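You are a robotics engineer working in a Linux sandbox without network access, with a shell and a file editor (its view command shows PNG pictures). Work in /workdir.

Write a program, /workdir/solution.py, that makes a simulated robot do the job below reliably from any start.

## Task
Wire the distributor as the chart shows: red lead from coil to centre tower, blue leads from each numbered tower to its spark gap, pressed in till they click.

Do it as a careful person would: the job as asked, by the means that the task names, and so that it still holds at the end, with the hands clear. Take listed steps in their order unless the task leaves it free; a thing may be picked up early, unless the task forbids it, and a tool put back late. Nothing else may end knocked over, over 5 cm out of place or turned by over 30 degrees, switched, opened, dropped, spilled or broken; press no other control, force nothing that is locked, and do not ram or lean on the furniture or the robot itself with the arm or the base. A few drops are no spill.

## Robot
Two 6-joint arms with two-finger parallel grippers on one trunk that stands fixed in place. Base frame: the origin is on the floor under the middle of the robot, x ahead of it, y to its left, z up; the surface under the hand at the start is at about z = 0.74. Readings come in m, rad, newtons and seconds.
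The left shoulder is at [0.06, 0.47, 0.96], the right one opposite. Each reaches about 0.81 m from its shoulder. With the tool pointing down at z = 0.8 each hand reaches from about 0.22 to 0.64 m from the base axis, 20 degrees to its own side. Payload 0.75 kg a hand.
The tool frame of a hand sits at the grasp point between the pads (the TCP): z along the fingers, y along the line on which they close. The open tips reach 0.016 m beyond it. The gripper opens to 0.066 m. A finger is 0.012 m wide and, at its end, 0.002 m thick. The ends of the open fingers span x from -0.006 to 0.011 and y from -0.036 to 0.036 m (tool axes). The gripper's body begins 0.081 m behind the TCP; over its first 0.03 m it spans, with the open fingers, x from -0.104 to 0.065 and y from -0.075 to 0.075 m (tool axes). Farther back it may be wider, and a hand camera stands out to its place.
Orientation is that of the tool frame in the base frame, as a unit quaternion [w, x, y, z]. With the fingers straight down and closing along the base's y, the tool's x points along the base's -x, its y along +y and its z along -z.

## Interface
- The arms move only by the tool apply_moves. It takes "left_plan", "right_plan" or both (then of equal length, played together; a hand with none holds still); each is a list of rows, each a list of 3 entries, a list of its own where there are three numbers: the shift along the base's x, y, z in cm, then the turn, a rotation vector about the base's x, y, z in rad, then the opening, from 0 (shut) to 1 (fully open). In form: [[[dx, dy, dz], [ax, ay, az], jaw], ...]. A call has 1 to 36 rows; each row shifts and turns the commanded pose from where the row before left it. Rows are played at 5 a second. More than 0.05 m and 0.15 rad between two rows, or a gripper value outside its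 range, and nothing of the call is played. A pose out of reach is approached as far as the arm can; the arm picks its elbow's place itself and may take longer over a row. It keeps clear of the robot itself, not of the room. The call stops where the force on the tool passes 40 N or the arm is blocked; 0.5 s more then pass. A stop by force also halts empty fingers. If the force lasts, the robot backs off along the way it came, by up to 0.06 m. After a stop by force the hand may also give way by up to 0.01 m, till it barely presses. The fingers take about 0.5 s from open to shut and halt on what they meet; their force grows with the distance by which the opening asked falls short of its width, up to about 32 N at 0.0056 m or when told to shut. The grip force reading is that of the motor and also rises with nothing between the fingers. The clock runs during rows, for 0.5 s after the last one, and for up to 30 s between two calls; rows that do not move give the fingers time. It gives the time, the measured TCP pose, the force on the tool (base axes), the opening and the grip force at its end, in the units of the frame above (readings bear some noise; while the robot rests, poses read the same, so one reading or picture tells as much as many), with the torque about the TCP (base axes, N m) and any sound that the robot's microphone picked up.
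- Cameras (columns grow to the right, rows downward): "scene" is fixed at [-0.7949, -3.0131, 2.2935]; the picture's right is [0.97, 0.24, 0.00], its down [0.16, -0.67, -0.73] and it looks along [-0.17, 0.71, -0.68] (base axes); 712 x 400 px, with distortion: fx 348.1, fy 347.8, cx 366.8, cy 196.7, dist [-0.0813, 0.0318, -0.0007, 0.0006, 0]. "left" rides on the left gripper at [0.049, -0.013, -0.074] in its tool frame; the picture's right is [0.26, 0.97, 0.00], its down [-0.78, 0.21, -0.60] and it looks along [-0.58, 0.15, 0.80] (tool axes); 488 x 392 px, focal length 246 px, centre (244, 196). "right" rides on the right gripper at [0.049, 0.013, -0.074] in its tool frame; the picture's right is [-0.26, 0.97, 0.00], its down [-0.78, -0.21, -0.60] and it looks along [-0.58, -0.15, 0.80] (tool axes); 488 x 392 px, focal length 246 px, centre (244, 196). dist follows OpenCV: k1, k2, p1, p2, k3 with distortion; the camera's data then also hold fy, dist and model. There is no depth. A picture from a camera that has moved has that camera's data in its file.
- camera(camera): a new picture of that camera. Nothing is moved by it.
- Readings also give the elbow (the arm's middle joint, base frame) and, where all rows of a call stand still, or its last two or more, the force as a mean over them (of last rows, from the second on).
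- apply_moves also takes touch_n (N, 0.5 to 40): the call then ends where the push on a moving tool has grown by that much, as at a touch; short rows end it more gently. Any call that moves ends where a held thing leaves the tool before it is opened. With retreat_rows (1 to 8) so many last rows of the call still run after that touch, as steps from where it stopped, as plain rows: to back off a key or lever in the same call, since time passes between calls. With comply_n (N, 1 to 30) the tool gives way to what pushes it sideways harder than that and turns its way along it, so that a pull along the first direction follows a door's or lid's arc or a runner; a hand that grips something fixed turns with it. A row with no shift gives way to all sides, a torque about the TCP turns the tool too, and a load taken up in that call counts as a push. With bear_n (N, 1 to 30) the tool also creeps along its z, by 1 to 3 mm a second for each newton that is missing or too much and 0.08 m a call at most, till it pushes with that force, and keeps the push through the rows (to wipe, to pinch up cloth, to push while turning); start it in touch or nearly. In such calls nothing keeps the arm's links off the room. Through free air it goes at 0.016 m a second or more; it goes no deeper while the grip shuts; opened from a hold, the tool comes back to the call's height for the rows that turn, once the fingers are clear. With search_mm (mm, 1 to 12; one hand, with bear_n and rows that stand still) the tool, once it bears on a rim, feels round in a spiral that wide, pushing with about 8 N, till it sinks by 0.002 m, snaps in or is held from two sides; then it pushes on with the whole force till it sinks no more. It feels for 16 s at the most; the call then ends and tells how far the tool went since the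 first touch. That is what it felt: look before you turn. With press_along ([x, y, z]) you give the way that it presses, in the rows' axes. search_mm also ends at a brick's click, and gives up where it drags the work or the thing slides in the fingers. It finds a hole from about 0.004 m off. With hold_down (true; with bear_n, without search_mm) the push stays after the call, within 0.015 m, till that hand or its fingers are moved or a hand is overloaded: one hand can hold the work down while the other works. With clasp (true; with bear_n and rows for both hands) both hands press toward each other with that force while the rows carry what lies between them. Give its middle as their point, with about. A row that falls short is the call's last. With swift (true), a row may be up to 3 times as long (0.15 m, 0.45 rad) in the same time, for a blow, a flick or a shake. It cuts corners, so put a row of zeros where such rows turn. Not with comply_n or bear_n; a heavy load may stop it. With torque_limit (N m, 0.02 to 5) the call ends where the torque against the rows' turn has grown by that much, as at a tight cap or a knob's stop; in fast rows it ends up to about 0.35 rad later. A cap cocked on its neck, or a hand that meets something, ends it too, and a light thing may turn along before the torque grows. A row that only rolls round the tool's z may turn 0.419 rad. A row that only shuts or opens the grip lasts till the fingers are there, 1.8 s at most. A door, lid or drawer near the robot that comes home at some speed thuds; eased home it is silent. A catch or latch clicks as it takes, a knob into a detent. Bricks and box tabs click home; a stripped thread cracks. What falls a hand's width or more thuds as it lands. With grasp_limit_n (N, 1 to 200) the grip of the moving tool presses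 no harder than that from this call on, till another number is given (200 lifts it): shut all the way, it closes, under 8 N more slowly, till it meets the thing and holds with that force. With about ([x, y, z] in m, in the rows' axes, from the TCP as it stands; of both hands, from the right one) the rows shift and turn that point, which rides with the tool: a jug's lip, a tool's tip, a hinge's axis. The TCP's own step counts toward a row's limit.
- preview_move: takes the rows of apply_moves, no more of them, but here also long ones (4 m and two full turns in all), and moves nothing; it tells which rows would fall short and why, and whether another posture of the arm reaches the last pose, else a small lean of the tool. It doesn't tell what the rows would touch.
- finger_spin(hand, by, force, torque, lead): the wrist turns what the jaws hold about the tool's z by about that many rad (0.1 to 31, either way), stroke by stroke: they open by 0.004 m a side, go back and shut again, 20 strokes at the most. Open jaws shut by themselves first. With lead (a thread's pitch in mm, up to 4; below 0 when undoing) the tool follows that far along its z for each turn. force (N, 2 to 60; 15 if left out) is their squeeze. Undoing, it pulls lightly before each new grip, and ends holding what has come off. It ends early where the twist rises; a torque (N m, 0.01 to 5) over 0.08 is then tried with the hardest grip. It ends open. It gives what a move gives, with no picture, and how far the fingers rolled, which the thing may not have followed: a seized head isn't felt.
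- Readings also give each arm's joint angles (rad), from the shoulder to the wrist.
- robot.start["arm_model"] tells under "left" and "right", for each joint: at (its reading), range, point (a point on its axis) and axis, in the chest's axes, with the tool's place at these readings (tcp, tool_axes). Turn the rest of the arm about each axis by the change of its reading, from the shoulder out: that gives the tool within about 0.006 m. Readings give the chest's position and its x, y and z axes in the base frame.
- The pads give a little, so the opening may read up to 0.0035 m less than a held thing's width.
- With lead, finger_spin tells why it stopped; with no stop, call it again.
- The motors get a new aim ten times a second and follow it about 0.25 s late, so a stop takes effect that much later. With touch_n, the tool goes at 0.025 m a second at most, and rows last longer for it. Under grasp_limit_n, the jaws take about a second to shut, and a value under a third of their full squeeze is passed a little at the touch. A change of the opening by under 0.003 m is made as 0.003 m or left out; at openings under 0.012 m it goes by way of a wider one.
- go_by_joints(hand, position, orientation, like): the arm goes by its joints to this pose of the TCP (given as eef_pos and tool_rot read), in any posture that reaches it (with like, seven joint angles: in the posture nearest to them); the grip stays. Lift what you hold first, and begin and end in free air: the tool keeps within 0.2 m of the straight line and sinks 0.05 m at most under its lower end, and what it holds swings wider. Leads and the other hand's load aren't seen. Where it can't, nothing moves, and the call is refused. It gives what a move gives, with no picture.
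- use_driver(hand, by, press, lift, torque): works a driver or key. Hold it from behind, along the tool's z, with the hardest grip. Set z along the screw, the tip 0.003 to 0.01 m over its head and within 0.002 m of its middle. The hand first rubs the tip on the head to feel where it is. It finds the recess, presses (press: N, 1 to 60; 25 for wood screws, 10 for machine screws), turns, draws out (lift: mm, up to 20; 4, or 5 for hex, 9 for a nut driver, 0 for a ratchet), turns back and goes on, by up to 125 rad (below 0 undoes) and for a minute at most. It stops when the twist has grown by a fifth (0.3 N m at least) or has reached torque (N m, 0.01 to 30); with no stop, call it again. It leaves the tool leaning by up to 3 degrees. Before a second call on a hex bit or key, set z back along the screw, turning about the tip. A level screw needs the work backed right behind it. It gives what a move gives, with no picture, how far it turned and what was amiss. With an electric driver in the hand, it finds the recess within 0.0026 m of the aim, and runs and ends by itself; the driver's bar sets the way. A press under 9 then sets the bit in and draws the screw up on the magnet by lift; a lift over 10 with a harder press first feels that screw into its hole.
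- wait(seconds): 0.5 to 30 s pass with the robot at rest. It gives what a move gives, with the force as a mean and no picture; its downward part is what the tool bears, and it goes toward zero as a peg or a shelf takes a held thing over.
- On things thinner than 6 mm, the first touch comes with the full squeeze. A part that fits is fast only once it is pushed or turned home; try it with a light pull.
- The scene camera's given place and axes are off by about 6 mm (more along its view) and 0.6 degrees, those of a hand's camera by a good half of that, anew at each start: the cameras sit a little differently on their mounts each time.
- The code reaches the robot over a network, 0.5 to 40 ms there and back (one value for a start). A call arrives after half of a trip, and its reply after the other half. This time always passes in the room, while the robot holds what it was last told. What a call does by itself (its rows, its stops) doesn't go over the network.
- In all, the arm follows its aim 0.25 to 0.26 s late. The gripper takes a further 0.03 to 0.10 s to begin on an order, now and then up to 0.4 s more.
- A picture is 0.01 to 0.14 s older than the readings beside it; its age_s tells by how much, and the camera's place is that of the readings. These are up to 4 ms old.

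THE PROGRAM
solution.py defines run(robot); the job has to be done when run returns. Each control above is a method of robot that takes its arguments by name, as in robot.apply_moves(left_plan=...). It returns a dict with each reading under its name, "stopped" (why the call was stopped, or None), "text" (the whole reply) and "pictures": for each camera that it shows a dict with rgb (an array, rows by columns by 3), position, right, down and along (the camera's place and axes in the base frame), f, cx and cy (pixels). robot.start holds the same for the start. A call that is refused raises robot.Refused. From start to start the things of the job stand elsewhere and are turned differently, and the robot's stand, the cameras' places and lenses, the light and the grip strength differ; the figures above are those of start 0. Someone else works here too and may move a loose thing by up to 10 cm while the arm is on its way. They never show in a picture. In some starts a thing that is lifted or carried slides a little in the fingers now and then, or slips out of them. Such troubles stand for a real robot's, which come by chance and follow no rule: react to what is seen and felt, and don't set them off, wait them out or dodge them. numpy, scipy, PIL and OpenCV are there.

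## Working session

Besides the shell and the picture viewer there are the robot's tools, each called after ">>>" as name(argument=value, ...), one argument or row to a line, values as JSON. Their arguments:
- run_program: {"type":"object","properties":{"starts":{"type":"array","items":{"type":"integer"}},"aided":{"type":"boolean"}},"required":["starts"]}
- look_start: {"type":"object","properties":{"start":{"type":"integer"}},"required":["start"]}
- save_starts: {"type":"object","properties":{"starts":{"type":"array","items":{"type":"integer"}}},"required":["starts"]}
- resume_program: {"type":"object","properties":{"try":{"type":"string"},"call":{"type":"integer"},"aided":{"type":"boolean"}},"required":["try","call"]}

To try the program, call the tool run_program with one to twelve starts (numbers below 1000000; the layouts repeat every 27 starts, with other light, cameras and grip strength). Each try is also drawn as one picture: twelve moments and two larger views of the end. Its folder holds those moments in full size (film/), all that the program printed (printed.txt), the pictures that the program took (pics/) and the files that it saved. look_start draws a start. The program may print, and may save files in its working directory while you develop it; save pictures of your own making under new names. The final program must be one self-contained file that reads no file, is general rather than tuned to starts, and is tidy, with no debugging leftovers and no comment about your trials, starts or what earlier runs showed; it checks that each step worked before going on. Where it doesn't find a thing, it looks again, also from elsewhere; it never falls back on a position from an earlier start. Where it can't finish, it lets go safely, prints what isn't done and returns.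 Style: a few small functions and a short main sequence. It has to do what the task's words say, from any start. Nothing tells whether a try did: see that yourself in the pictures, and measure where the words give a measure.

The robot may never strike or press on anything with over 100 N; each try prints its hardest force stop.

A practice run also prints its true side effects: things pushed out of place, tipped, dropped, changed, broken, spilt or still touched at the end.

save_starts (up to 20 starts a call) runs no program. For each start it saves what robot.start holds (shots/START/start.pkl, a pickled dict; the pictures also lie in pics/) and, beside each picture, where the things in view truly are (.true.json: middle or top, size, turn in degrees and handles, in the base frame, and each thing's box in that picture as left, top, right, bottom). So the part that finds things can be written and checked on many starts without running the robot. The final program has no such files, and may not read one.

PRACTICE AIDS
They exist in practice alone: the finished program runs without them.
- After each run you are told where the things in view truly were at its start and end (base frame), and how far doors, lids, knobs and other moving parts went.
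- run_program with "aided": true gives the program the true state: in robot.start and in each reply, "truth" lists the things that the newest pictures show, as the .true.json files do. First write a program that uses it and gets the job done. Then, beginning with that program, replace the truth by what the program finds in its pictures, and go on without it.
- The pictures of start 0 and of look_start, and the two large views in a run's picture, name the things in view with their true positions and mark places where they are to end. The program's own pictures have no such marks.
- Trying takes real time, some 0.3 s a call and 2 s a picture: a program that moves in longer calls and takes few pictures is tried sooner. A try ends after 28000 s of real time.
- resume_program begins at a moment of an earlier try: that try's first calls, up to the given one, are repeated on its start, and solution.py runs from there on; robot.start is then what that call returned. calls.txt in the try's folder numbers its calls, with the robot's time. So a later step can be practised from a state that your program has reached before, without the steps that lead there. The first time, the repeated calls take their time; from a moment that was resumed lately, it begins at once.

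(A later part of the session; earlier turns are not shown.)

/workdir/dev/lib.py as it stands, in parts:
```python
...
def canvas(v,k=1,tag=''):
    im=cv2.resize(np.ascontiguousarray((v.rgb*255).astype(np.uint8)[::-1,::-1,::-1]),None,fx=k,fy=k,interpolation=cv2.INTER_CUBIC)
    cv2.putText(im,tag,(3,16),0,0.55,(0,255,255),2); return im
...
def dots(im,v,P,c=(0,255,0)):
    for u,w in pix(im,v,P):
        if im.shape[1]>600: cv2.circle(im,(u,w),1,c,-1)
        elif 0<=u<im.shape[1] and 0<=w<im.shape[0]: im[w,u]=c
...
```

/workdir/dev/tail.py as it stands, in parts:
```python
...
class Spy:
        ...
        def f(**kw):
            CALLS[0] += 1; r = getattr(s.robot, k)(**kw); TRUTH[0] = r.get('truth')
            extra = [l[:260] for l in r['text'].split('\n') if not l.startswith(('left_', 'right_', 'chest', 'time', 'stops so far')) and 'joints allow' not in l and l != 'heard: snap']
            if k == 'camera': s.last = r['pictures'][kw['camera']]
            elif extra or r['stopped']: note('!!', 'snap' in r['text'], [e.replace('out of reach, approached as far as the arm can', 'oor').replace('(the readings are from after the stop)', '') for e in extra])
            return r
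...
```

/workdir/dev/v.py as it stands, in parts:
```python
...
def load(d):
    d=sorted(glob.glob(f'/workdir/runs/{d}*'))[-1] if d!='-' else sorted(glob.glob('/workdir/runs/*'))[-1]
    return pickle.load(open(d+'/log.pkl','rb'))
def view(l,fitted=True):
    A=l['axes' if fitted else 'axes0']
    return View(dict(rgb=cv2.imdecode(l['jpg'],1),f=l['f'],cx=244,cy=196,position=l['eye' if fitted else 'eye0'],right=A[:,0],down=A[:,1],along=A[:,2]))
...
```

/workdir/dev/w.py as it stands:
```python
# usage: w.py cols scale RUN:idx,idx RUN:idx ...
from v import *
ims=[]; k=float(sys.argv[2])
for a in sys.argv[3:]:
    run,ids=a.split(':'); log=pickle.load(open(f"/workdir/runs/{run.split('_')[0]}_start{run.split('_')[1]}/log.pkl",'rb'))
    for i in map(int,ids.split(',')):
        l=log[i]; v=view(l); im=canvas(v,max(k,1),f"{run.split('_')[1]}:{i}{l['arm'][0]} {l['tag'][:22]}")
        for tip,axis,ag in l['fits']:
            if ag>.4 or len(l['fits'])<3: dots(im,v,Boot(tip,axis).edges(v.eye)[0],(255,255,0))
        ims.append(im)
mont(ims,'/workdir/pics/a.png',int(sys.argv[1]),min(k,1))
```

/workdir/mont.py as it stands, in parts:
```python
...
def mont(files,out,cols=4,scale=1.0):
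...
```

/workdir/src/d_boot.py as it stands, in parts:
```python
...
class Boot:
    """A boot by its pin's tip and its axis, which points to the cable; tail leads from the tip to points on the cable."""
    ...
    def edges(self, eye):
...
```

```bash
cd /workdir && cat src/e_arm.py src/f_bench.py
```

```text
# ---------------------------------------------------------------- the arms

UPPER_ARM, FOREARM, HAND = np.array([0.06, 0, 0.3]), 0.3, 0.2
TIPS = np.array([0.01, 0, 0.015])
FOLDED = 0.12                                                     # any nearer, the wrist would meet the shoulder
JOINT_LOW = np.array([-3.0, -1.75, 0.36, -2.75, 0.14, -2.9])
JOINT_HIGH = np.array([3.0, 1.2, 3.0, 2.75, 2.15, 2.9])
SLACK = np.array([0.003, 0.0145, 0.0075, 0.005, 0.005, 0.004])    # how far friction lets a joint trail its aim
SAG = np.array([0, 0.021, 0.007, 0, 0, 0])                        # how far the weight takes it past its aim
STIFFNESS = np.array([300, 240, 260, 90, 90, 90])                 # N m per rad
FULL_OPENING = 0.066
# Balls that fill a finger and the rest of the left hand: x, y, z in the tool's frame and radius, in mm.
FINGER = np.array([(6, 1, 13, 2.5), (0, 1, 13, 2.5), (9, 3, 1, 3.5), (-2, 3, 1, 3.5), (13, 4.5, -13, 5), (-6, 4.5, -14, 5),
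                   (16, 6, -25, 6.5), (-12, 6, -28, 6.5), (19, 7.5, -36, 8), (23, 9, -49, 10), (-20, 9, -50, 10),
                   (0, 9, -52, 10), (12, 10, -70, 12), (-12, 10, -70, 12)]) * MM
PALM = np.array([*[(x, y, -89, 13) for x in (-9, 9) for y in np.linspace(-64, 64, 8)],
                 *[(x, y, -83, 6) for x in (-16, 16) for y in (-71, 71)],
                 (0, 0, -120, 26), (0, 0, -160, 33), (0, 0, -200, 35), (54, -13, -79, 14), (33, -9, -88, 8),
                 (-42, 0, -115, 18), (-80, 0, -112, 28), (3, 0, -14, 8), (0, 0, -36, 10), (0, 0, -60, 10)]) * MM


class Arm:
    """One arm, moved in joint space; q holds its joint angles, corrected by the calibration."""

    def __init__(self, robot, name):
        self.robot, self.name, self.side = robot, name, 1 if name == "left" else -1
        self.shoulder = np.array([0.06, 0.47 * self.side, 0.96])
        self.signs = np.array([-self.side, 1, 1, -self.side, 1, -self.side])
        self.errors = np.zeros(12)                                # joint zeros, camera's shift, camera's turn
        self.read(robot.start if f"{name}_width" in robot.start else robot.wait(seconds=0.5))
        self.slack, self.sag, self.correction = SLACK, SAG, np.zeros(3)
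        self.aim, self.lag = self.reading - SAG, np.zeros(6)
        self.opening, self.snaps = self.width, 0
        self.mount = self.held = self.taken_at = None

    def read(self, reply):
        self.reply = reply
        self.reading = np.array(reply[f"{self.name}_joint angles"])[[0, 1, 3, 4, 5, 6]] * self.signs
        self.width, self.squeeze = reply[f"{self.name}_width"], reply[f"{self.name}_grip_force"]
        self.force = np.array(reply[f"{self.name}_contact_force"])
        self.torque = np.array(reply[f"{self.name}_wrist_torque"])

    @property
    def q(self):
        return self.reading + self.errors[:6]

    def pose(self, q=None):
        q = self.q if q is None else q
        upper = turn(EZ * q[0]) @ turn(EY * q[1])
        fore = upper @ turn(EY * q[2])
        axes = fore @ turn(EZ * q[3]) @ turn(EY * q[4]) @ turn(EZ * q[5])
        return self.shoulder + upper @ UPPER_ARM + FOREARM * fore[:, 2] + HAND * axes[:, 2], axes

    def stretch(self, point, axes):
        return np.linalg.norm(point - HAND * axes[:, 2] - self.shoulder)

    def solve(self, point, axes):
        """The joint angles for a tool pose, or None. The wrist is always bent the same way, so it never flips."""
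        wrist, span, upper = point - HAND * axes[:, 2] - self.shoulder, self.stretch(point, axes), np.linalg.norm(UPPER_ARM)
        if span > 0.602 or np.hypot(*wrist[:2]) < FOLDED:
            return None
        crook = np.arctan2(UPPER_ARM[0], UPPER_ARM[2])
        shoulder = np.arccos(wrist[2] / span) - np.arccos((upper ** 2 + span ** 2 - FOREARM ** 2) / (2 * upper * span)) - crook
        elbow = np.pi - np.arccos((upper ** 2 + FOREARM ** 2 - span ** 2) / (2 * upper * FOREARM)) + crook
        m = (turn(EZ * bearing(wrist)) @ turn(EY * (shoulder + elbow))).T @ axes
        q = np.array([bearing(wrist), shoulder, elbow, np.arctan2(m[1, 2], m[0, 2]),
                      np.arccos(np.clip(m[2, 2], -1, 1)), np.arctan2(m[2, 1], -m[2, 0])])
        return q if (q > JOINT_LOW).all() and (q < JOINT_HIGH).all() else None

    def place(self, offset, q=None):
        """Where a point is that rides with the tool."""
        point, axes = self.pose(q)
        return point + axes @ offset

    def jacobian(self, offset, q=None, joints=6):
        """How a point that rides with the tool moves with each joint."""
        q = self.q if q is None else q
        return (np.array([self.place(offset, q + step) for step in 1e-5 * np.eye(6)[:joints]]) - self.place(offset, q)).T / 1e-5

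    def path(self, start, goal, speed=1.0):
        """Joint angles on the way between two: the wrist turns evenly while the fingertips go straight."""
        first, last = self.place(TIPS, start), self.place(TIPS, goal)
        count = int(max(np.linalg.norm(last - first) / 0.014, np.abs(goal - start).max() / 0.05) / speed) + 1
        path, swing = [], min(abs(goal[3] - start[3]), 2.6)
        for share in (1 - np.cos(np.linspace(0, np.pi, count + 1)[1:])) / 2:
            q = start + share * (goal - start)
            q[4] = max(q[4] * np.cos(swing / 2) / np.cos((share - 0.5) * swing), JOINT_LOW[4])
            for _ in range(3):
                slope = self.jacobian(TIPS, q, 3)
                miss = first + share * (last - first) - self.place(TIPS, q)
                miss += max(FOLDED - (self.place(-HAND * EZ, q) + miss - self.shoulder) @ level(q[0]), 0) * level(q[0])
                q[:3] += np.linalg.solve(slope.T @ slope + 0.002 * np.eye(3), slope.T @ miss)
            path.append(np.clip(q, JOINT_LOW, JOINT_HIGH))
        return path[:-1] + [goal]

    def rows(self, step):
        """Moves the joints' aims by a step; gives it as one row, or as several where it is too long for that."""
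        for parts in range(1, 200):
            poses = [self.pose(self.aim + share * step) for share in np.linspace(0, 1, parts + 1)]
            moves = np.array([(100 * (p1 - p0), turn_of(r1 @ r0.T)) for (p0, r0), (p1, r1) in zip(poses, poses[1:])])
            if (np.linalg.norm(moves, axis=2) < [4.2, 0.13]).all():
                break
        self.aim = self.aim + step
        return [[*move, float(np.clip(self.opening / FULL_OPENING, 0, 1))] for move in moves.tolist()]

    def command(self, steps, rest=1, **options):
        """Plays steps of the joints' aims, and counts the snaps that are heard meanwhile."""
        rows = [row for step in list(steps) + [np.zeros(6)] * rest for row in self.rows(step)]
        for first in range(0, len(rows), 36):
            self.read(self.robot.apply_moves(**{f"{self.name}_plan": rows[first:first + 36]}, **options))
            text = self.reply["text"]
            self.snaps += bool(re.search(r"^heard.*(snap|click)", text, re.M))
            short = any(float(m) > 0.004 or float(rad) > 0.02 for m, rad in re.findall(r"short by ([\d.]+) m and ([\d.]+) rad", text))
            if short or self.reply["stopped"] or "commanded pose is now" in text:
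                self.aim, self.lag = self.reading - self.sag * short, np.minimum(self.sag, self.slack)
                raise Trouble(f"the {self.name} arm did not get through its move ({self.reply['stopped'] or 'fell short'})")

    def take_up(self, change):
        """The step of the aims that makes this change of the joints in spite of their slack."""
        slack = np.where(np.abs(change) > 2e-4, self.slack * np.sign(change) - self.lag, 0)
        self.lag = self.lag + slack
        return change + slack

    def feel_slack(self):
        """Rocks the joints a little in free air to learn their slack and sag in this posture."""
        trails = []
        for way in np.array([[1, 1, -1, 1, 1, 1], [-1, -1, 1, -1, -1, -1]]):
            self.command([(self.reading - self.sag + way * (1.3 * SLACK + 0.004) - self.aim) / 3] * 3)
            trails.append(self.aim - self.reading)
        self.sag, self.lag = -(trails[0] + trails[1]) / 2, (trails[1] - trails[0]) / 2
        self.slack = np.clip(np.abs(self.lag), 0.4 * SLACK, 1.6 * SLACK)
        note('  slack', (self.slack * 1e3).round(), (self.sag * 1e3).round())

    def relax(self):
        """Takes the load off the hand without moving it."""
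        self.lag = np.zeros(6)
        self.command([(self.reading - self.sag - self.aim) / 3] * 3)

    def follow(self, path):
        self.command([self.take_up(step) for step in np.diff([self.q, *path], axis=0)])

    def move(self, q, speed=1.0):
        self.follow(self.path(self.q, q, speed))

    def reset(self, point, axes):
        """Goes to a pose in free air from any posture, and so learns exactly where the joints are aimed."""
        q, (*xyz, w) = self.solve(point, axes), Rotation.from_matrix(axes).as_quat()
        try:
            self.read(self.robot.go_by_joints(hand=self.name, position=point.tolist(), orientation=[w, *xyz],
                                              like=np.insert(q * self.signs, 2, 0).tolist()))
        except self.robot.Refused as refusal:
            raise Trouble(f"the {self.name} arm can't go to its rest: {refusal}")
        self.aim = q
        self.lag = np.clip(q + self.sag - self.reading, -self.slack, self.slack)

    def go(self, point, axes=None, speed=1.0, within=0.006):
        q = self.solve(point, self.pose()[1] if axes is None else axes)
        if q is None:
            raise Trouble(f"the {self.name} arm can't reach {point.round(2)}")
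        for _ in range(3):
            self.move(q, speed)
            if np.linalg.norm(self.pose()[0] - point) < within:
                break
            if np.linalg.norm(self.force) > 16:
                raise Trouble(f"something is in the {self.name} hand's way")

    def shift(self, vector, offset=np.zeros(3)):
        """A small move of a point that rides with the tool, made by the three big joints alone."""
        change = np.r_[np.linalg.solve(self.jacobian(offset)[:, :3], vector), 0, 0, 0]
        self.move(self.q + change, 0.5)

    def lean(self, spin, offset):
        """A small turn about a point that rides with the tool."""
        spins = [turn_of(self.pose(self.q + step)[1] @ self.pose()[1].T) / 1e-5 for step in 1e-5 * np.eye(6)]
        slope = np.vstack([10 * self.jacobian(offset), np.transpose(spins)])
        self.move(self.q + np.linalg.solve(slope.T @ slope + 0.003 * np.eye(6), slope.T @ np.r_[0, 0, 0, spin]), 0.4)

    def lower(self, distance, offset):
        """Lets a point that rides with the tool down by the shoulder alone."""
        change = np.zeros(6)
        change[1] = -distance / self.jacobian(offset)[2, 1]
        step = self.take_up(change)
        step[[0, 2]] = -self.lag[[0, 2]]
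        self.lag[[0, 2]] = 0
        self.command([step - change] + [change / 3] * 3)

    def grip(self, opening, **options):
        self.opening = opening
        self.command([], rest=3, **options)

    def release(self, opening):
        self.held = None
        self.grip(opening)

    def has_boot(self):
        return 0.011 < self.width < 0.019

    def camera_pose(self, reading, errors):
        point, axes = self.pose(reading + errors[:6])
        return point + axes @ (self.mount[0] + errors[6:9]), axes @ turn(errors[9:]) @ self.mount[1]

    def look(self):
        view = View(self.robot.camera(camera=self.name)["pictures"][self.name])
        if self.mount is None:
            w, *xyz = self.reply[f"{self.name}_tool_rot"]
            axes = Rotation.from_quat([*xyz, w]).as_matrix()
            self.mount = axes.T @ (view.eye - self.reply[f"{self.name}_eef_pos"]), axes.T @ view.axes
        view.eye, view.axes = self.camera_pose(self.reading, self.errors)
        return view

    def seen_pose(self, view):
        """The tool's pose as it follows from a view whose camera pose has been corrected."""
        axes = view.axes @ (turn(self.errors[9:]) @ self.mount[1]).T
        return view.eye - axes @ (self.mount[0] + self.errors[6:9]), axes

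    def watch_pose(self, point, heading, pitch, distance):
        """A tool pose that shows a point just beyond the fingertips."""
        axes = tool_axes(heading, pitch)
        return point - axes @ (np.array([0.0485, -0.013 * self.side, -0.074])
                               + distance * unit(np.array([-0.3, 0.1 * self.side, 0.95]))), axes

    def balls(self, point, axes, opening):
        """The hand as balls: centres and radii."""
        fingers = FINGER + [0, opening / 2, 0, 0]
        balls = np.vstack([fingers, fingers * [1, -1, 1, 1], PALM * [1, self.side, 1, 1]])
        return point + balls[:, :3] @ axes.T, balls[:, 3]

# ---------------------------------------------------------------- the bench

# Further things to keep clear of, as boxes in the board's frame: the vacuum can and the chart's place.
KEEP_OUT = np.array([[(24, -82, 50), (73, -30, 100)], [(150, -350, 0), (400, 350, 80)], [(185, -350, 0), (400, 350, 270)]]) * MM
TABLE_EDGES = 0.25, 0.6            # before the board's middle, and on either side of it
STAND = np.array([0.177, 0.84])    # x and z of the front edge of the plate that carries the arms

Lead = namedtuple("Lead", "hand colour sockets")
LEADS = [Lead("left", "red", ("coil", "centre tower")),
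         *[Lead("left" if n == 1 else "right", "blue", (f"gap {n}", f"tower {n}")) for n in (1, 2, 3, 4)]]

# How a cable rises from a boot: share of the way to the other socket, height over this one in mm, and stiffness.
LEGS = {"gap": [(0, 40, 1), (0, 85, 1), (-0.02, 130, 0.6), (-0.02, 175, 0.4), (0.04, 208, 0.35), (0.2, 222, 0.35), (0.45, 205, 0.35)],
        "tower": [(0, 40, 1), (0.03, 70, 1), (0.17, 100, 0.7), (0.36, 122, 0.4), (0.55, 142, 0.35)],
        "coil": [(0, 40, 1), (0.04, 85, 1), (0.15, 125, 0.5), (0.3, 165, 0.35), (0.5, 195, 0.35)]}
LEGS["centre"] = LEGS["coil"]


@lru_cache
def obstacles(plugged):
    """The board's round parts with the boots in these sockets, points on their cables and how stiff each point is."""
    parts, cables = [ROUND_PARTS / MM], [np.zeros((0, 4))]
    for name, other in [ends for lead in LEADS for ends in (lead.sockets, lead.sockets[::-1]) if ends[0] in plugged]:
        (x, y, z), (x1, y1, _) = SOCKETS[name], SOCKETS[other]
        parts += [(x, y, 0, z + 27, 8, 8), (x, y, 0, z + 42, 5, 5)]
        leg = np.array([(x + share * (x1 - x), y + share * (y1 - y), z + rise, stiff) for share, rise, stiff in LEGS[name.split()[0]]])
        cables += [np.linspace(a, b, 2, endpoint=False) for a, b in zip(leg, leg[1:])] + [leg[-1]]
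    cables = np.vstack(cables)
    return np.vstack(parts) * MM, cables[:, :3] * MM, cables[:, 3]


class Bench:
    """The arms, the board and the sockets that hold a boot."""

    def __init__(self, robot):
        self.arms = self.left, self.right = Arm(robot, "left"), Arm(robot, "right")
        self.board = self.chart = self.busy = self.watcher = None
        self.sightings, self.plugged = [], ()
        self.lying, self.awkward, self.dropped = [], [], False
        self.side = 0    # of the held boot's fellow: 1 is to the left, 0 unknown
        self.begin(LEADS[0])

    def begin(self, lead):
        self.lead, self.choice, self.failed = lead, (None, None), []
        self.expected = self.doubtful = None
        self.rejections, self.patience = 0, np.inf

    def other(self, arm):
        return self.left if arm is self.right else self.right

    def anchor(self):
        """Where the lead in hand is plugged in, while that is so at one end only; else None."""
        ends = [self.board.socket(name) for name in self.lead.sockets if name in self.plugged]
        return ends[0] if len(ends) == 1 else None

    def seated(self):
        return [Boot(self.board.socket(name) - PIN * EZ, EZ) for name in self.plugged]

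    def heading(self, arm, degrees):
        """A direction, counted from the board's x away from the arm's own side."""
        return self.board.yaw - degrees * DEG * arm.side

    def failures(self, kind, vector, within):
        """How often a choice like this has ended in a mishap."""
        return sum(np.linalg.norm(vector - other) < within for other_kind, other in self.failed if other_kind == kind)

    def clearances(self, centres, radii=0.0):
        """How far each ball is from the board, the boots in it and the chart."""
        p, parts = self.board.local(centres)[:, None], obstacles(self.plugged)[0]
        to_parts = np.maximum(np.hypot(p[..., 0] - parts[:, 0], p[..., 1] - parts[:, 1]) - (parts[:, 4] + parts[:, 5]) / 2, 0)
        to_parts = np.hypot(to_parts, np.maximum(p[..., 2] - parts[:, 3], 0))
        boxes = np.vstack([BOXES, KEEP_OUT])
        to_boxes = np.linalg.norm(np.maximum(np.maximum(boxes[:, 0] - p, p - boxes[:, 1]), 0), axis=2)
        return np.minimum(to_parts.min(axis=1), to_boxes.min(axis=1)) - radii

    def room(self, centres, radii):
        """How far some balls are from the board, the table and the robot's stand."""
        to_stand = np.linalg.norm(np.maximum(centres[:, ::2] - STAND, 0), axis=1)
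        return (np.minimum.reduce([self.clearances(centres), centres[:, 2] - TABLE + 0.008, to_stand]) - radii).min()

    def snag(self, centres, radii):
        """How badly some balls run into the cables that are in, from 0 to 1."""
        _, points, stiffness = obstacles(self.plugged)
        gaps = (cdist(points, self.board.local(centres)) - radii).min(axis=1)
        return (0.8 * stiffness * ramp(gaps, 0.012, -0.015) + 0.2 * ramp(gaps, 0.06, 0) ** 2).max(initial=0)

    def strain(self, arm, point, axes, opening, room=0.003):
        """How awkward a tool pose is: 0 when it is easy, above 10 when it is out of the question."""
        q = arm.solve(point, axes)
        if q is None:
            return 100.0
        balls = arm.balls(point, axes, opening)
        return float(4 * ramp(arm.stretch(point, axes), 0.58, 0.602) + 3 * ramp(q[4], 0.35, 0.14) + 3 * ramp(abs(q[3]), 2.4, 2.75)
                     + 8 * max(0.0, 1 - self.room(*balls) / room) ** 2 + 8 * self.snag(*balls))

    def easiest(self, arm, choices, room=0.003, swing=0.0, opening=None):
        """Of some (cost, pose, ...), the one with the least cost, strain and turning of the forearm."""
        def total(choice):
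            q = arm.solve(*choice[1])
            if q is None:
                return np.inf
            return choice[0] + self.strain(arm, *choice[1], opening or max(arm.opening, arm.width), room) + swing * abs(q - arm.q)[3]

        return min(choices, key=total)

    def nearly(self, arm, point, axes, step=0.07):
        """A pose, leaned a little where that suits the wrist better."""
        return self.easiest(arm, [((abs(lean) + abs(veer)) / step, (point, turn(EZ * veer) @ turn(axes[:, 1] * lean) @ axes))
                                  for lean in np.arange(-3, 4) * step for veer in np.arange(-3, 4) * step], 0.002, 1.0)[1]

    def leeway(self, arm, q):
        """How far the hand and its boot are from the board and the cables, and a lead that is half in from being taut."""
        (centres, radii), slack = arm.balls(*arm.pose(q), arm.opening if arm.held is None else arm.width), 1
        if arm.held is not None:
            boot = [arm.place(arm.held.at(s), q) for s in (0, 0.02, 0.04)]
            centres, radii = np.vstack([centres, boot]), np.r_[radii, 0, 0.008, 0.008]
            if self.anchor() is not None:
                slack = (0.2 if self.lead.colour == "red" else 0.26) - np.linalg.norm(boot[1] - self.anchor())
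        return min(self.room(centres, radii), 0.015) - 0.03 * self.snag(centres, radii) + 0.3 * min(slack, 0)

    def travel(self, arm, point, axes, speed=1.5, within=0.02):
        """Goes to a pose by the shortest way that leaves enough leeway: straight, or lifted and drawn back at its ends."""
        ends = [arm.pose(), (point, axes)]
        goal = arm.solve(point, axes)
        if goal is None:
            raise Trouble(f"the {arm.name} arm can't reach {point.round(2)}")
        ways = []
        for lift, *backs in ((0,), (0, 0, 0), (0.03, 0, 0), (0, 0.05, 0.05), (0.02, 0.11), (0.04, 0.05, 0.05), (0.02, 0, 0.11),
                             (0.02, 0.11, 0.11), (0.08, 0.15), (0.1, 0.05, 0.05), (0.02, 0.18, 0.18), (0.1, 0.15, 0.15)):
            vias = [arm.solve(np.r_[p[:2], max(ends[0][0][2], point[2]) + lift] - back * level(bearing(a[:, 2] - a[:, 0])), a)
                    for (p, a), back in zip(ends, backs)]
            stops = [arm.q, *[via for via in vias if via is not None], goal]
            path = [q for a, b in zip(stops, stops[1:]) for q in arm.path(a, b, speed)]
            tips = np.array([arm.place(TIPS, q) for q in path])
            wanted = np.minimum.reduce([np.full(len(path), 0.015)] + [
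                self.leeway(arm, q) + 0.2 * np.linalg.norm(tips - arm.place(TIPS, q), axis=1) for q in (arm.q, goal)])
            ways.append((min([self.leeway(arm, q) for q in path] - wanted) - 0.0002 * len(ways), path))
            if ways[-1][0] > -0.004:
                break
        margin, path = max(ways, key=lambda way: way[0])
        if len(ways) > 1: note('  way', len(ways), margin / MM)
        arm.follow(path)
        if np.linalg.norm(arm.pose()[0] - point) > within:
            arm.go(point, axes, 0.6, within)

    def park_pose(self, arm):
        return np.array([0.26, 0.47 * arm.side, 1.04]), tool_axes(-0.3 * arm.side, 15 * DEG)

    def park(self, arm):
        self.travel(arm, *self.park_pose(arm))
        arm.opening = FULL_OPENING
        arm.reset(*self.park_pose(arm))

    def use(self, arm):
        """Makes this the arm that works, and gets the other out of its way."""
        if self.busy not in (None, arm):
            self.travel(self.busy, *self.park_pose(self.busy), 2)
        self.busy = arm

    def dismiss_watcher(self):
        watcher, self.watcher = self.watcher, None
        if watcher:
            self.travel(watcher, *self.park_pose(watcher), 2)

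    def calibrate(self, viewer, latest):
        """Adds a view, given in the board's frame, and fits the board's place, the joints' zeros and the cameras' mounts anew."""
        self.sightings.append((viewer, viewer.reading, latest))
        spread = np.tile(np.repeat([0.04, 0.002, 0.004], [6, 3, 3]), 2)

        def misfit(x):
            board, errors = Board(*x[:3]), {self.left: x[3:15], self.right: x[15:]}
            rows = []
            for arm, reading, view in self.sightings:
                eye, axes = arm.camera_pose(reading, errors[arm])
                rows += [(board.world(view.eye) - eye) / MM, turn_of(board.axes @ view.axes @ axes.T) / (0.2 * DEG)]
            return np.r_[np.concatenate(rows), x[3:] / spread, x[2] / 0.2]

        start = np.r_[self.board.origin[:2], self.board.yaw, self.left.errors, self.right.errors]
        x = least_squares(misfit, start, loss="soft_l1", f_scale=2, x_scale=0.01, max_nfev=15).x
        self.board, self.left.errors, self.right.errors = Board(*x[:3]), x[3:15], x[15:]

    def find_board(self, arm):
        """Looks for the board without knowing where it is, from several places if need be."""
        for y, heading in ((0.16, -20), (0.05, -10), (0.28, -25), (0.05, -30), (0.14, -40)):
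            y = arm.side * np.clip(y + (self.board.origin[1] * arm.side if self.board else 0), 0, 0.4)
            arm.go(np.array([0.26, y, 1.06]), tool_axes(heading * arm.side * DEG, 8 * DEG), 1.5, 0.03)
            view = arm.look()
            agree, eye, axes = search_board(view)
            if agree > 280:
                if self.board is None:
                    yaw = turn_of(view.axes @ axes.T)[2]
                    self.board = Board(*(view.eye - turn(EZ * yaw) @ eye)[:2], yaw)
                view.eye, view.axes = eye, axes
                return self.calibrate(arm, view)
        raise Trouble("the board is nowhere to be seen")

    def survey(self):
        """Finds the board and the chart, and calibrates each arm by looking at the board from several sides."""
        for arm in self.arms:
            arm.reset(*self.park_pose(arm))
            arm.feel_slack()
        for arm in self.arms:
            self.find_board(arm)
            for heading, pitch, distance in ((50, -10, 0.36), (35, 30, 0.31), (5, 50, 0.31), (45, 55, 0.30), (80, 45, 0.32)):
                pose = arm.watch_pose(self.board.world(np.array([0, 0, 0.08])),
                                      self.heading(arm, heading), pitch * DEG, distance)
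                if self.strain(arm, *pose, FULL_OPENING, 0.04) < 7:
                    self.travel(arm, *pose, 2)
                    view = arm.look()
                    _, pixels, normals = self.board.edges(view)
                    (du, dv), _ = view.best_shift(pixels, normals, 30)
                    view.axes = view.axes @ turn(np.array([dv, -du, 0]) / view.f)
                    if self.board.align(view, (8, 6, 5, 4, 3, 2, 2)) > 230:
                        view.eye, view.axes = self.board.local(view.eye), self.board.axes.T @ view.axes
                        self.calibrate(arm, view)
            self.park(arm)
        self.chart = self.board.world(find_chart([view for *_, view in self.sightings]))
        self.sightings.clear()

    def close_look(self, arm):
        """A view from near the board, with the camera's pose corrected by the board's edges: afresh, or as last time."""
        view = arm.look()
        points, pixels, normals = self.board.edges(view)
        eye, axes, view.agree, view.board, fits = view.eye, view.axes, 0, self.board, []
        if len(points) > 30:
            (du, dv), _ = view.best_shift(pixels, normals, 12)
            distance = np.median((points - eye) @ axes[:, 2])
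            for shift in (-axes @ np.array([du, dv, 0]) * distance / view.f, arm.correction):
                view.eye, view.axes = eye + shift, axes
                fits.append((self.board.align(view, (5, 4, 3, 2, 2), 0.002, 0.008), view.eye, view.axes))
            view.agree, view.eye, view.axes = max(fits, key=lambda fit: fit[0])
            arm.correction = view.eye - eye + distance * (view.axes - axes)[:, 2]
        return view

    def aim_at(self, arm, point, heading, pitch, distance):
        """Turns the open hand's camera to a point, from about this side; tells whether it could."""
        arm.opening = FULL_OPENING
        pose = self.easiest(arm, [((abs(veer) + abs(lean)) * 4, arm.watch_pose(point, heading + veer, pitch + lean, distance + back))
                                  for veer in np.arange(-4, 5) * 0.15 for lean in np.arange(-3, 3) * 0.15 for back in (0, 0.04)],
                            0.02, 0.3)[1]
        with suppress(Trouble):
            if self.strain(arm, *pose, FULL_OPENING, 0.02) < 7:
                self.travel(arm, *pose)
                return True
        return False
```

```bash
cd /workdir && grep -E " p1(4[0-9]|5[0-9]) " runs/045_start11/notes.txt | cut -c1-200; cd dev && python w.py 4 0.7 045_11:147,148,149,150,151,152,153,154
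```

```text
c406 p140   one [ -0.8  -0.1 -14.1] [1.3 0.9] 292
c406 p140   off [ -0.3   0.2 -14.1] [0.4 0.2] 121 0.74
c412 p140 ===== 2 5 672.60
c415 p141 seen ((1.22 0.96)) pairs ()
c417 p142 seen () pairs ()
c419 p143 seen ((1.25 0.95)) pairs (2.37)
c419 p143 take l [-46. -86.  77.] [0.26 0.14 0.96] cost 10.75 h -13 -0.22 30 28 ((32.00 13.00 100.00) (41.00 16.00 148.00))
c421 p144 refound [-46. -86.  77.] [0.27 0.14 0.95] 0.96
c423 p145 refound [-46. -85.  77.] [0.27 0.13 0.95] 0.96
c425 p146 refound [-46. -86.  77.] [0.26 0.13 0.96] 0.95
c428 p147 held [-0.7  0.   8.5] [-0.864  0.008 -0.504] 16.00
c428 p147   way 5 -2.73
c432 p147   slack [3. 8. 8. 4. 4. 3.] [-3. 12.  8. 10.  3. -6.]
c433 p148 entry tower 2 cost 1.15 h -54 w -54
c436 p148   force [-3.2  1.4  0.5]
c438 p149 watch 1.34 51 0.00
c440 p151   one [-2.1 -1.7  4.4] [0.1 0.6] 279
c440 p151   off [ 4.1 -8.2  5.2] [-8.6  9.6] 113 0.44
c442 p153   one [ 4.7 -8.8  5.2] [-8.7  9.7] 276
c442 p153   off [  9.  -13.2   6.9] [-15.7  16.8] 114 0.67
c447 p155   one [ 86.4 -11.2 102.3] [-29.2   9.9] 270
c447 p155 OOPS the tower 2 can't be made out second_end/plug/push_home/enter/hover/pin_offset
c447 p155   at [ 87.  36. 275.] [ 0.766 -0.5   -0.404] [-0.7  0.2  1.8 -0.9 -0.1  1. ] [-2.  -2.  -7.2] [-0.08  0.22  0.09]
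c451 p155   way 12 -6.73
c452 p155 !! False (stopped in row 10 (left hand): the force on the tool passed its limit at 40 N ; the commanded pose is now the measured one)
c462 p155 ===== 2 5 787.80
c464 p156 filled tower 2 0.44 0.49
c466 p157 filled tower 2 0.78 0.42
c468 p158 filled tower 2 0.01 0.40
c468 p158 ===== 2 5 787.80
c471 p159 seen () pairs ()
```

View /workdir/pics/a.png

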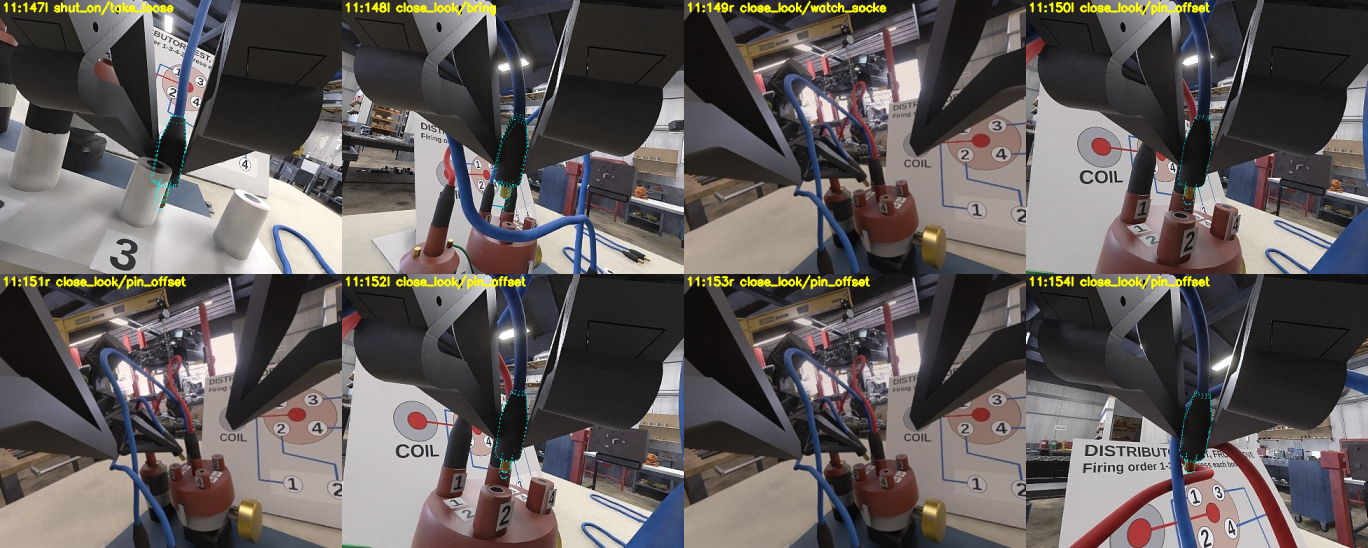

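```bash
cd /workdir/dev && cat > t5.py <<'E'
from v import *
log=pickle.load(open('/workdir/runs/045_start11/log.pkl','rb'))
ims=[]
for i in (151,153):
    l=log[i]; v=view(l); im=canvas(v,4,'')
    for tip,axis,ag in log[i-1]['fits']:
        print(i,(tip*1e3).round(1),axis.round(2),round(ag,2))
    tip,axis,ag=max(log[i-1]['fits'][-18:],key=lambda f:f[2]); dots(im,v,Boot(tip,axis).edges(v.eye)[0],(255,255,0))
    ims.append(im[500:1200,300:1100])
mont(ims,'/workdir/pics/a.png',2,1)
E
python t5.py | head -30; cat ../src/d_boot.py
```

```text
151 [458.6 123.3 886.4] [0.   0.01 1.  ] 0.43
151 [463.8 127.1 893. ] [-0.01 -0.    1.  ] 0.15
151 [454.6 118.  892.1] [0.02 0.02 1.  ] 0.19
151 [458.6 123.3 886.4] [0.   0.01 1.  ] 0.43
151 [453.1 129.  886.2] [ 0.13 -0.12  0.99] 0.27
151 [452.5 129.9 886.5] [ 0.17 -0.17  0.97] 0.23
151 [453.  128.9 886.2] [ 0.12 -0.1   0.99] 0.28
151 [453.2 129.  886.2] [ 0.14 -0.14  0.98] 0.24
151 [454.3 127.5 886.2] [ 0.1  -0.09  0.99] 0.27
151 [455.5 126.2 886.5] [ 0.1  -0.08  0.99] 0.25
151 [456.1 125.6 886.3] [ 0.05 -0.03  1.  ] 0.29
151 [456.7 124.9 886. ] [ 0.06 -0.04  1.  ] 0.28
151 [459.7 122.2 886.8] [-0.05  0.06  1.  ] 0.3
151 [459.2 122.7 886.8] [-0.02  0.04  1.  ] 0.28
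151 [460.2 121.7 886.9] [-0.06  0.08  1.  ] 0.32
151 [462.7 119.1 886.8] [-0.09  0.11  0.99] 0.37
151 [464.9 116.8 886.9] [-0.2   0.23  0.95] 0.39
151 [464.8 116.9 887.2] [-0.15  0.17  0.97] 0.44
151 [464.9 116.8 886.9] [-0.2   0.23  0.95] 0.4
151 [464.7 117.  887.2] [-0.15  0.16  0.98] 0.42
151 [465.  116.7 886.9] [-0.2   0.23  0.95] 0.37
151 [464.9 116.8 887.3] [-0.15  0.17  0.97] 0.42
153 [465.3 116.3 887.2] [-0.15  0.17  0.97] 0.51
153 [464.6 118.8 892.4] [-0.15  0.17  0.97] 0.03
153 [455.3 111.4 892.4] [-0.13  0.18  0.98] 0.12
153 [465.3 116.3 887.2] [-0.15  0.17  0.97] 0.51
153 [460.3 121.6 887.3] [-0.04  0.04  1.  ] 0.28
153 [458.5 123.  887.7] [ 0.09 -0.07  0.99] 0.32
153 [461.8 120.  886.9] [-0.08  0.09  0.99] 0.34
153 [463.1 118.6 887.5] [-0.05  0.06  1.  ] 0.31

# ---------------------------------------------------------------- the boots

# Distance from the pin's tip and radius, in mm: chamfer, pin, body, cone.
BOOT = np.array([(0, 1.6), (1.8, 3.2), (14, 3.2), (14, 8), (38, 8), (54, 4.2)]) * MM
PIN = 14 * MM
# Spots (along, across) that should be black, brass and cable, and pairs of spots on either side of the outline.
BLACK_SPOTS = np.array([(s, t) for s in (19, 25, 31, 37) for t in (-5, 0, 5)] + [(43, -3), (43, 3), (49, 0)]) * MM
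BRASS_SPOTS = np.array([(s, t) for s in (3, 6, 9) for t in (-1.5, 1.5)]) * MM
CABLE_SPOTS = np.array([(58, 0), (61, 0), (64, 0)]) * MM
FLANK_PAIRS = np.array([[(s, k * (r - 2.5)), (s, k * (r + 3))] for k in (1, -1)
                        for s, r in ((18, 8), (25, 8), (32, 8), (38, 8), (44, 6.5), (50, 5.2))]) * MM
END_PAIRS = np.array([[(s, 0), (s, t)] for s in (4, 8, 62) for t in (-7, 7)]
                     + [[(17, 6), (10, 7)], [(17, -6), (10, -7)], [(3, 0), (-4, 0)], [(49, 0), (59, 0)]]) * MM


def ramp(x, low, high):
    return np.clip((x - low) / (high - low), 0, 1)


def colour_maps(view):
    """How black, brass, red and blue each pixel is."""
    r, g, b = cv2.GaussianBlur(view.rgb, (0, 0), 0.8).transpose(2, 0, 1)
    top = np.maximum(np.maximum(r, g), b)
    light = np.percentile(top, 92)
    scale = top + 0.04
    black = ramp(top / light, 0.62, 0.42) * ramp((top - np.minimum(np.minimum(r, g), b)) / light, 0.16, 0.08)
    brass = ramp((g - b) / scale, 0.14, 0.30) * ramp((r - g) / scale, 0.42, 0.30) * ramp((r - g) / scale, -0.04, 0.03)
    red = ramp((r - g) / scale, 0.25, 0.50)
    blue = ramp((b - r) / scale, 0.20, 0.45)
    return np.dstack([black, brass, red, blue])


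def boot_scores(view, maps, tips, axis):
    """For each guess, how much it looks like a boot, and how red and how blue its cable is."""
    across = unit(np.cross(axis, tips - view.eye))

    def at(image, spots):
        return sample(image, view.project(tips[:, None] + spots[:, :1] * axis + spots[:, 1:] * across[:, None]))

    flanks, ends = (ramp(np.linalg.norm(at(view.lab, pairs[:, 0]) - at(view.lab, pairs[:, 1]), axis=2), 2, 10).mean(axis=1)
                    for pairs in (FLANK_PAIRS, END_PAIRS))
    black, brass, cable = (at(maps, spots).mean(axis=1) for spots in (BLACK_SPOTS, BRASS_SPOTS, CABLE_SPOTS))
    return flanks * ends * black[:, 0] ** 2 * (0.5 + 0.5 * brass[:, 1]) * (0.3 + 0.7 * cable[:, 2:].max(axis=1)), cable[:, 2:]


class Boot:
    """A boot by its pin's tip and its axis, which points to the cable; tail leads from the tip to points on the cable."""

    def __init__(self, tip, axis, colour=None, tail=np.zeros((0, 3))):
        self.tip, self.axis, self.colour, self.tail = tip, unit(axis), colour, tail

    def at(self, distance):
        return self.tip + distance * self.axis

    def overlaps(self, other, eye):
        """Whether the two look like one boot from there."""
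        mine, theirs = (unit(np.array([boot.at(s) for s in (0.022, 0.032, 0.042)]) - eye) for boot in (self, other))
        return np.linalg.norm(mine[:, None] - theirs, axis=2).min() * np.linalg.norm(self.tip - eye) < 0.008

    def edges(self, eye):
        parts = []
        for (s0, r0), (s1, r1), count in zip(BOOT[[0, 1, 3, 4]], BOOT[[1, 2, 4, 5]], (1, 6, 9, 7)):
            parts += flanks(eye, self.at(s0), self.axis, s1 - s0, r0, r1, count)
        across = unit(np.cross(self.axis, eye - self.tip))
        near = np.cross(across, self.axis)
        for (s, r), count in zip(BOOT[[0, 3, 5]], (4, 9, 5)):
            side = 1 if s > PIN or (eye - self.at(s)) @ self.axis > 0 else -1
            a = np.linspace(-1, 1, count)[:, None]
            parts.append((self.at(s) + r * (side * np.cos(a) * near + np.sin(a) * across),
                          np.cos(a) * across - side * np.sin(a) * near))
        return joined(parts)

    def moved(self, step):
        middle, axis = self.at(0.027) + step[:3], turn(step[3:]) @ self.axis
        return Boot(middle - 0.027 * axis, axis, self.colour)

    def fitted(self, views, belief, reaches=(5, 4, 3, 2, 2)):
        """Fits the outline to the views' edges; belief(boot) gives what else is known, in standard deviations.

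        Blur and the fingers falsify the boot's width, so that is left free and its length tells the range.
        """
        boot, swell = self, 0.04
        for reach in reaches:
            marks, in_sight = [], 0
            for view in views:
                points, tangents = boot.edges(view.eye)
                arms = points - boot.at(0.027)
                radial = arms - np.outer(arms @ boot.axis, boot.axis)
                pixels, normals, inside = view.outline(points + swell * radial, tangents)
                found, weight = view.nearest_edges(pixels, normals, reach)
                if view.board:
                    inside &= ~hidden_by_board(view.board.local(points), view.board.local(view.eye))
                marks.append((view, arms, radial, found, normals, weight * inside))
                in_sight += max(inside.sum(), 0.7 * len(inside))

            def misses(x):
                middle, spin = boot.at(0.027) + x[:3], turn(x[3:6])
                return np.concatenate([((view.project(middle + (arms + x[6] * radial) @ spin.T) - found) * normals).sum(axis=1)
                                       for view, arms, radial, found, normals, _ in marks])

            def costs(x):
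                miss = misses(x)
                return np.r_[np.sqrt(weights) * miss / (1 + (miss * 4 / reach) ** 2) ** 0.4,
                             belief(boot.moved(x[:6])), x[3:6], (x[6] - 0.04) / 0.08]

            weights = np.concatenate([mark[-1] for mark in marks])
            x = least_squares(costs, np.r_[np.zeros(6), swell], x_scale=[1e-3] * 3 + [0.03] * 4, max_nfev=8).x
            agree = float(weights @ (np.abs(misses(x)) < 0.8)) / in_sight
            boot, swell = boot.moved(x[:6]), x[6]
        boot.agree, boot.swell = agree, swell
        return boot


def best_boots(view, middles, axes, least, most):
    """The boots that the view shows, out of all pairs of these middles and axes, best first."""
    maps, guesses = colour_maps(view), []

    def colours(points):
        pixels = view.project(points)
        inside = ((pixels > 0) & (pixels < view.size)).all(axis=1)
        return maps[tuple((pixels * inside[:, None]).astype(int).T[::-1])] * inside[:, None]

    middles = middles[colours(middles)[:, 0] > 0.5]
    for axis in axes:
        tips = middles[colours(middles + 0.033 * axis)[:, 2:].max(axis=1) > 0.15][:30000] - 0.027 * axis
        if len(tips):
            score, cable = boot_scores(view, maps, tips, axis)
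            guesses += [(score[i], tips[i], axis, cable[i]) for i in np.flatnonzero(score > least)]
    boots = []
    for score, tip, axis, (red, blue) in sorted(guesses, key=lambda guess: -guess[0])[:3000]:
        boot = Boot(tip, axis, "red" if red > blue else "blue")
        boot.score = score
        if len(boots) < most and not any(boot.overlaps(other, view.eye) for other in boots):
            boots.append(boot)
    return boots


def likeness(view, boot):
    """How sure a fitted boot is: about 2 for a plain one, below 1 for a dark patch beside a passing cable."""
    maps, across = colour_maps(view), unit(np.cross(boot.axis, boot.tip - view.eye))

    def at(image, spots):
        return sample(image, view.project(boot.tip + spots @ [boot.axis, across])[None])[0]

    ring = at(maps, circle(np.array([0.06, 0]), 0.011, 24, *np.eye(2))[0])[:, 2:].max(axis=1)
    passing = max(np.minimum(ring, np.roll(ring, k)).max() for k in range(9, 13))
    mottled = ramp(at(view.lab, BLACK_SPOTS * [1, 0.7]).std(axis=0).sum(), 5, 14)
    return (boot_scores(view, maps, boot.tip[None], boot.axis)[0][0] + boot.agree + 0.3 * at(maps, BRASS_SPOTS)[:, 1].max()
            - 0.5 * passing - 0.4 * mottled)


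def cable_map(view, colour):
    """How much each pixel has a cable's colour, which is fuller than that of the cap or the plate."""
    r, g, b = cv2.GaussianBlur(view.rgb, (0, 0), 0.8).transpose(2, 0, 1)
    fullness = (r - g) / (r + 0.06) if colour == "red" else (b - r) / (b + 0.06)
    return np.minimum(1.5 * cv2.GaussianBlur(ramp(fullness, 0.35, 0.55), (0, 0), 2), 1)


def trace_cable(boot, views):
    """Follows a boot's cable for a hand's width through several views; gives the boot's tail."""
    maps = [cable_map(view, boot.colour) for view in views]
    paths, scores = np.array([[boot.at(0.042), boot.at(0.054)]]), np.zeros(1)
    steps = grid(np.zeros(3), *[(0.003 * axis, 4) for axis in np.eye(3)])
    steps = steps[abs(np.linalg.norm(steps, axis=1) - 0.012) < 0.0015]
    for _ in range(9):
        points, bend = paths[:, -1:] + steps, 1 - unit(paths[:, -1] - paths[:, -2]) @ unit(steps).T
        scores = scores[:, None] - bend - 10 * ramp(bend, 0.8, 1.2) + np.mean(
            [sample(colour, view.project(points)) for colour, view in zip(maps, views)], axis=0) ** 2
        best = np.unravel_index(np.argsort(-scores, axis=None)[:3000], scores.shape)
        paths, scores = np.concatenate([paths[best[0]], points[best][:, None]], axis=1), scores[best]
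        _, distinct = np.unique(paths[:, -1].round(5), axis=0, return_index=True)
        paths, scores = paths[distinct], scores[distinct]
    return paths[scores.argmax(), 2:] - boot.tip
```

View /workdir/pics/a.png

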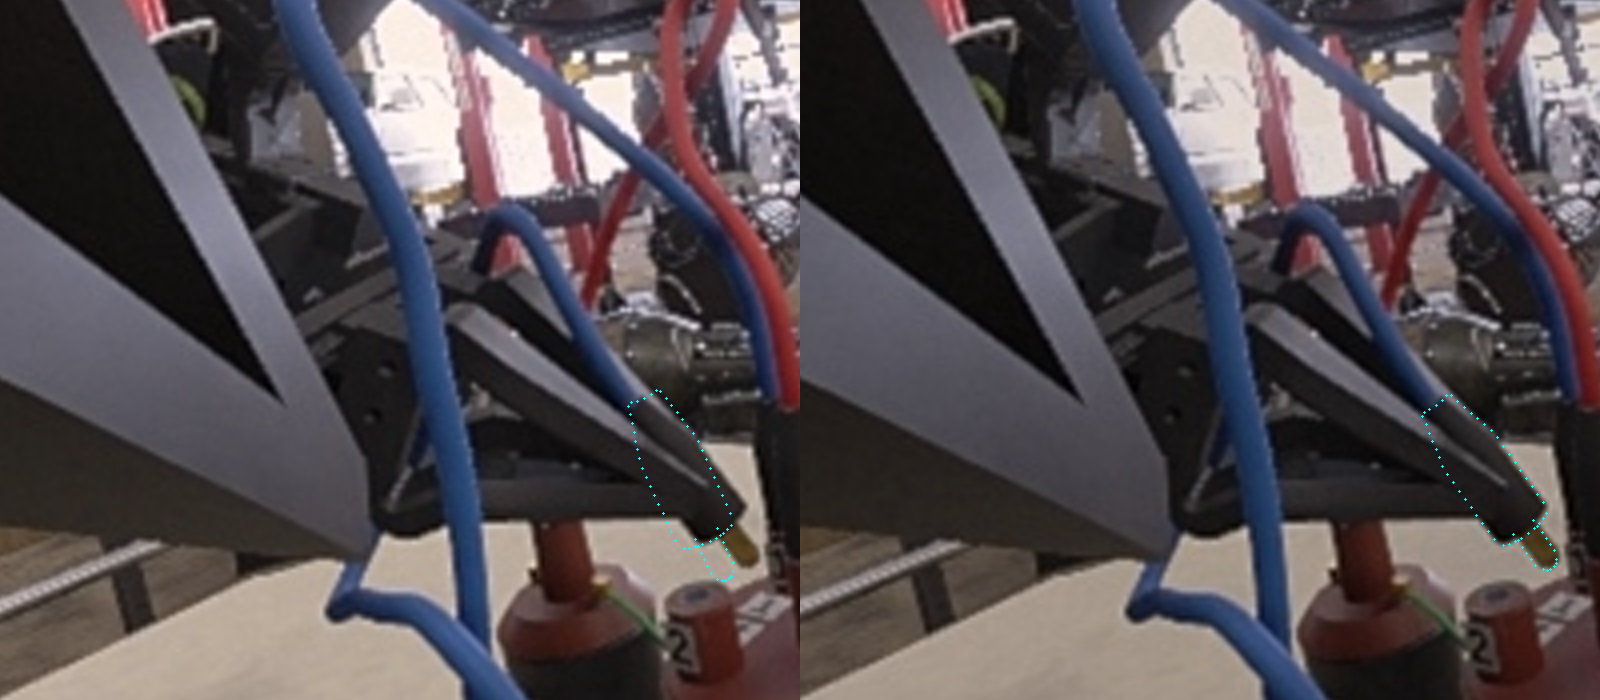

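```bash
cd /workdir && awk '/c468 p158 =====/{f=1} f' runs/045_start11/notes.txt | grep -vE "slack|refound| way " | sed 's/  */ /g; s/\[ /[/g; s/ \]/]/g; s/\b0\.\([0-9]\)/.\1/g; s/the force on the tool passed its limit at/F/; s/; the commanded pose is now the measured one//' | cut -c1-150 | head -70
```

```text
c468 p158 ===== 2 5 787.80
c471 p159 seen () pairs ()
c473 p160 seen () pairs ()
c475 p161 seen () pairs ()
c477 p162 seen ((1.62 .72)) pairs ()
c480 p163 seen ((.64 .57)) pairs (-8.96)
c483 p164 seen () pairs ()
c485 p165 seen ((1.26 .70) (.87 .47)) pairs ()
c487 p166 seen () pairs ()
c489 p167 seen () pairs ()
c492 p168 seen () pairs ()
c494 p169 seen () pairs ()
c496 p170 seen () pairs ()
c498 p171 seen () pairs ()
c500 p172 seen () pairs ()
c502 p173 seen () pairs ()
c505 p174 seen ((1.50 .73) (.65 .67)) pairs ()
c507 p175 seen ((1.86 .79)) pairs (3.03 -2.93)
c510 p176 seen ((1.76 .71)) pairs ()
c513 p177 seen ((1.81 .73)) pairs (3.23)
c513 p177 draw right 111.27 47 ((-30.00 37.00 39.00) (85.00 18.00 70.00) (-81.00 58.00 83.00) (-130.00 28.00 83.00) (-149.00 -27.00 83.00) (-149.00 -2
c515 p177 !! False (stopped in row 27 (right hand): F 40 N )
c515 p177 OOPS the right arm did not get through its move (stopped in row 2 second_end/draw_out/travel/follow/command
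c515 p177 at [63. -83. 76.] [.271 .923 -.275] [.6 .9 1.4 2.1 .8 -.7] [4.3 2.7 -2.1] [.07 -.02 .02]
c517 p178 observed
c530 p178 ===== 2 5 990.30
c533 p179 seen ((1.49 .58)) pairs ()
c536 p180 seen ((.64 .31)) pairs (1.53)
c539 p181 seen ((1.75 .83)) pairs (2.90 1.88 1.53)
c539 p181 draw left 25.94 27 ((-36.00 38.00 49.00) (57.00 88.00 124.00) (-87.00 57.00 83.00) (-134.00 22.00 83.00) (-148.00 -34.00 83.00) (-148.00 -34
c543 p181 at [50. 76. 129.] [.836 .074 -.543] [-.9 .5 1.8 1.5 .8 -2.7] [-11. -.6 13.5] [-.03 .16 .15]
c545 p182 observed
c559 p182 ===== 2 5 1075.50
c561 p183 seen ((.97 .63)) pairs ()
c564 p184 seen ((1.58 .76)) pairs (2.20)
c564 p184 take l [-12. -27. 91.] [.68 -.47 .56] cost 7.86 h 2 -.76 30 28 ((73.00 -34.00 66.00) (91.00 -28.00 111.00))
c581 p189 OOPS there is no boot between the fingers second_end/take_loose/shut_on/measure_held
c581 p189 at [2. -23. 93.] [.141 .406 -.903] [-1. 1.2 .4 .4 1.8 -.4] [-.8 -2.6 .9] [.09 -.03 .02]
c583 p190 observed
c590 p190 hooked .04 [24.2 -24.6 -10.3] [-.03 .04 .42] 26
c591 p190 !! False (stopped in row 5 (left hand): F 49 N )
c591 p190 hooked .01 [5.7 -6.8 1.6] [.11 .24 .04] 35
c592 p190 hooked .00 [17. -16.1 -11.5] [1.3 -1.32 -.15] 120
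c593 p190 !! False (stopped in row 3 (left hand): F 44 N )
c593 p190 hooked .00 [3.1 -4.4 -6.8] [1.08 -.55 -.37] 116
c594 p190 !! False (stopped in row 4 (left hand): F 44 N )
c594 p190 hooked .00 [4.5 -5.7 -4.7] [1.03 -.39 -.31] 114
c598 p190 !! False (stopped in row 4 (left hand): F 40 N )
c598 p190 hooked .02 [-.5 2.2 -6.9] [.41 -.56 -.05] 115
c599 p190 hooked .00 [4.2 6.4 -14.1] [.22 -.27 .11] 102
c600 p190 hooked .00 [24.3 -8.6 -8.5] [.22 -.24 .24] 83
c601 p190 !! False (stopped in row 4 (left hand): the arm was blocked (hand on something outside))
c601 p190 hooked .00 [1. .8 -5.4] [.19 -.09 .06] 75
c602 p190 hooked .00 [31.5 -21.5 -7.5] [-.11 -.2 .44] 46
c604 p190 !! False (stopped in row 3 (left hand): F 42 N )
c604 p190 ===== 2 5 1133.50
c605 p190 !! False (stopped in row 9 (left hand): F 40 N )
c606 p190 !! False (stopped in row 5 (left hand): F 46 N )
c607 p190 !! False (stopped in row 4 (left hand): F 40 N )
c608 p190 !! False (stopped in row 5 (left hand): F 40 N )
c609 p190 !! False (stopped in row 4 (left hand): F 40 N )
c610 p190 !! False (heard: pop, thud stopped in row 4 (left hand): F 40 N )
c610 p190 OOPS the left arm did not get through its move (stopped in row 4 second_end/find_free_end/find_loose/use/travel/follow/command
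c610 p190 at [-91. -20. 128.] [.352 .173 -.92] [-1.11 .59 1.41 .44 1.18 -.59] [.8 -1.3 .6] [.04 .11 .05]
c612 p191 observed
c625 p191 ===== 2 5 1200.30
c627 p192 seen () pairs ()
c629 p193 seen () pairs ()
c631 p194 seen () pairs ()
c633 p195 seen ((.95 .29)) pairs ()
```

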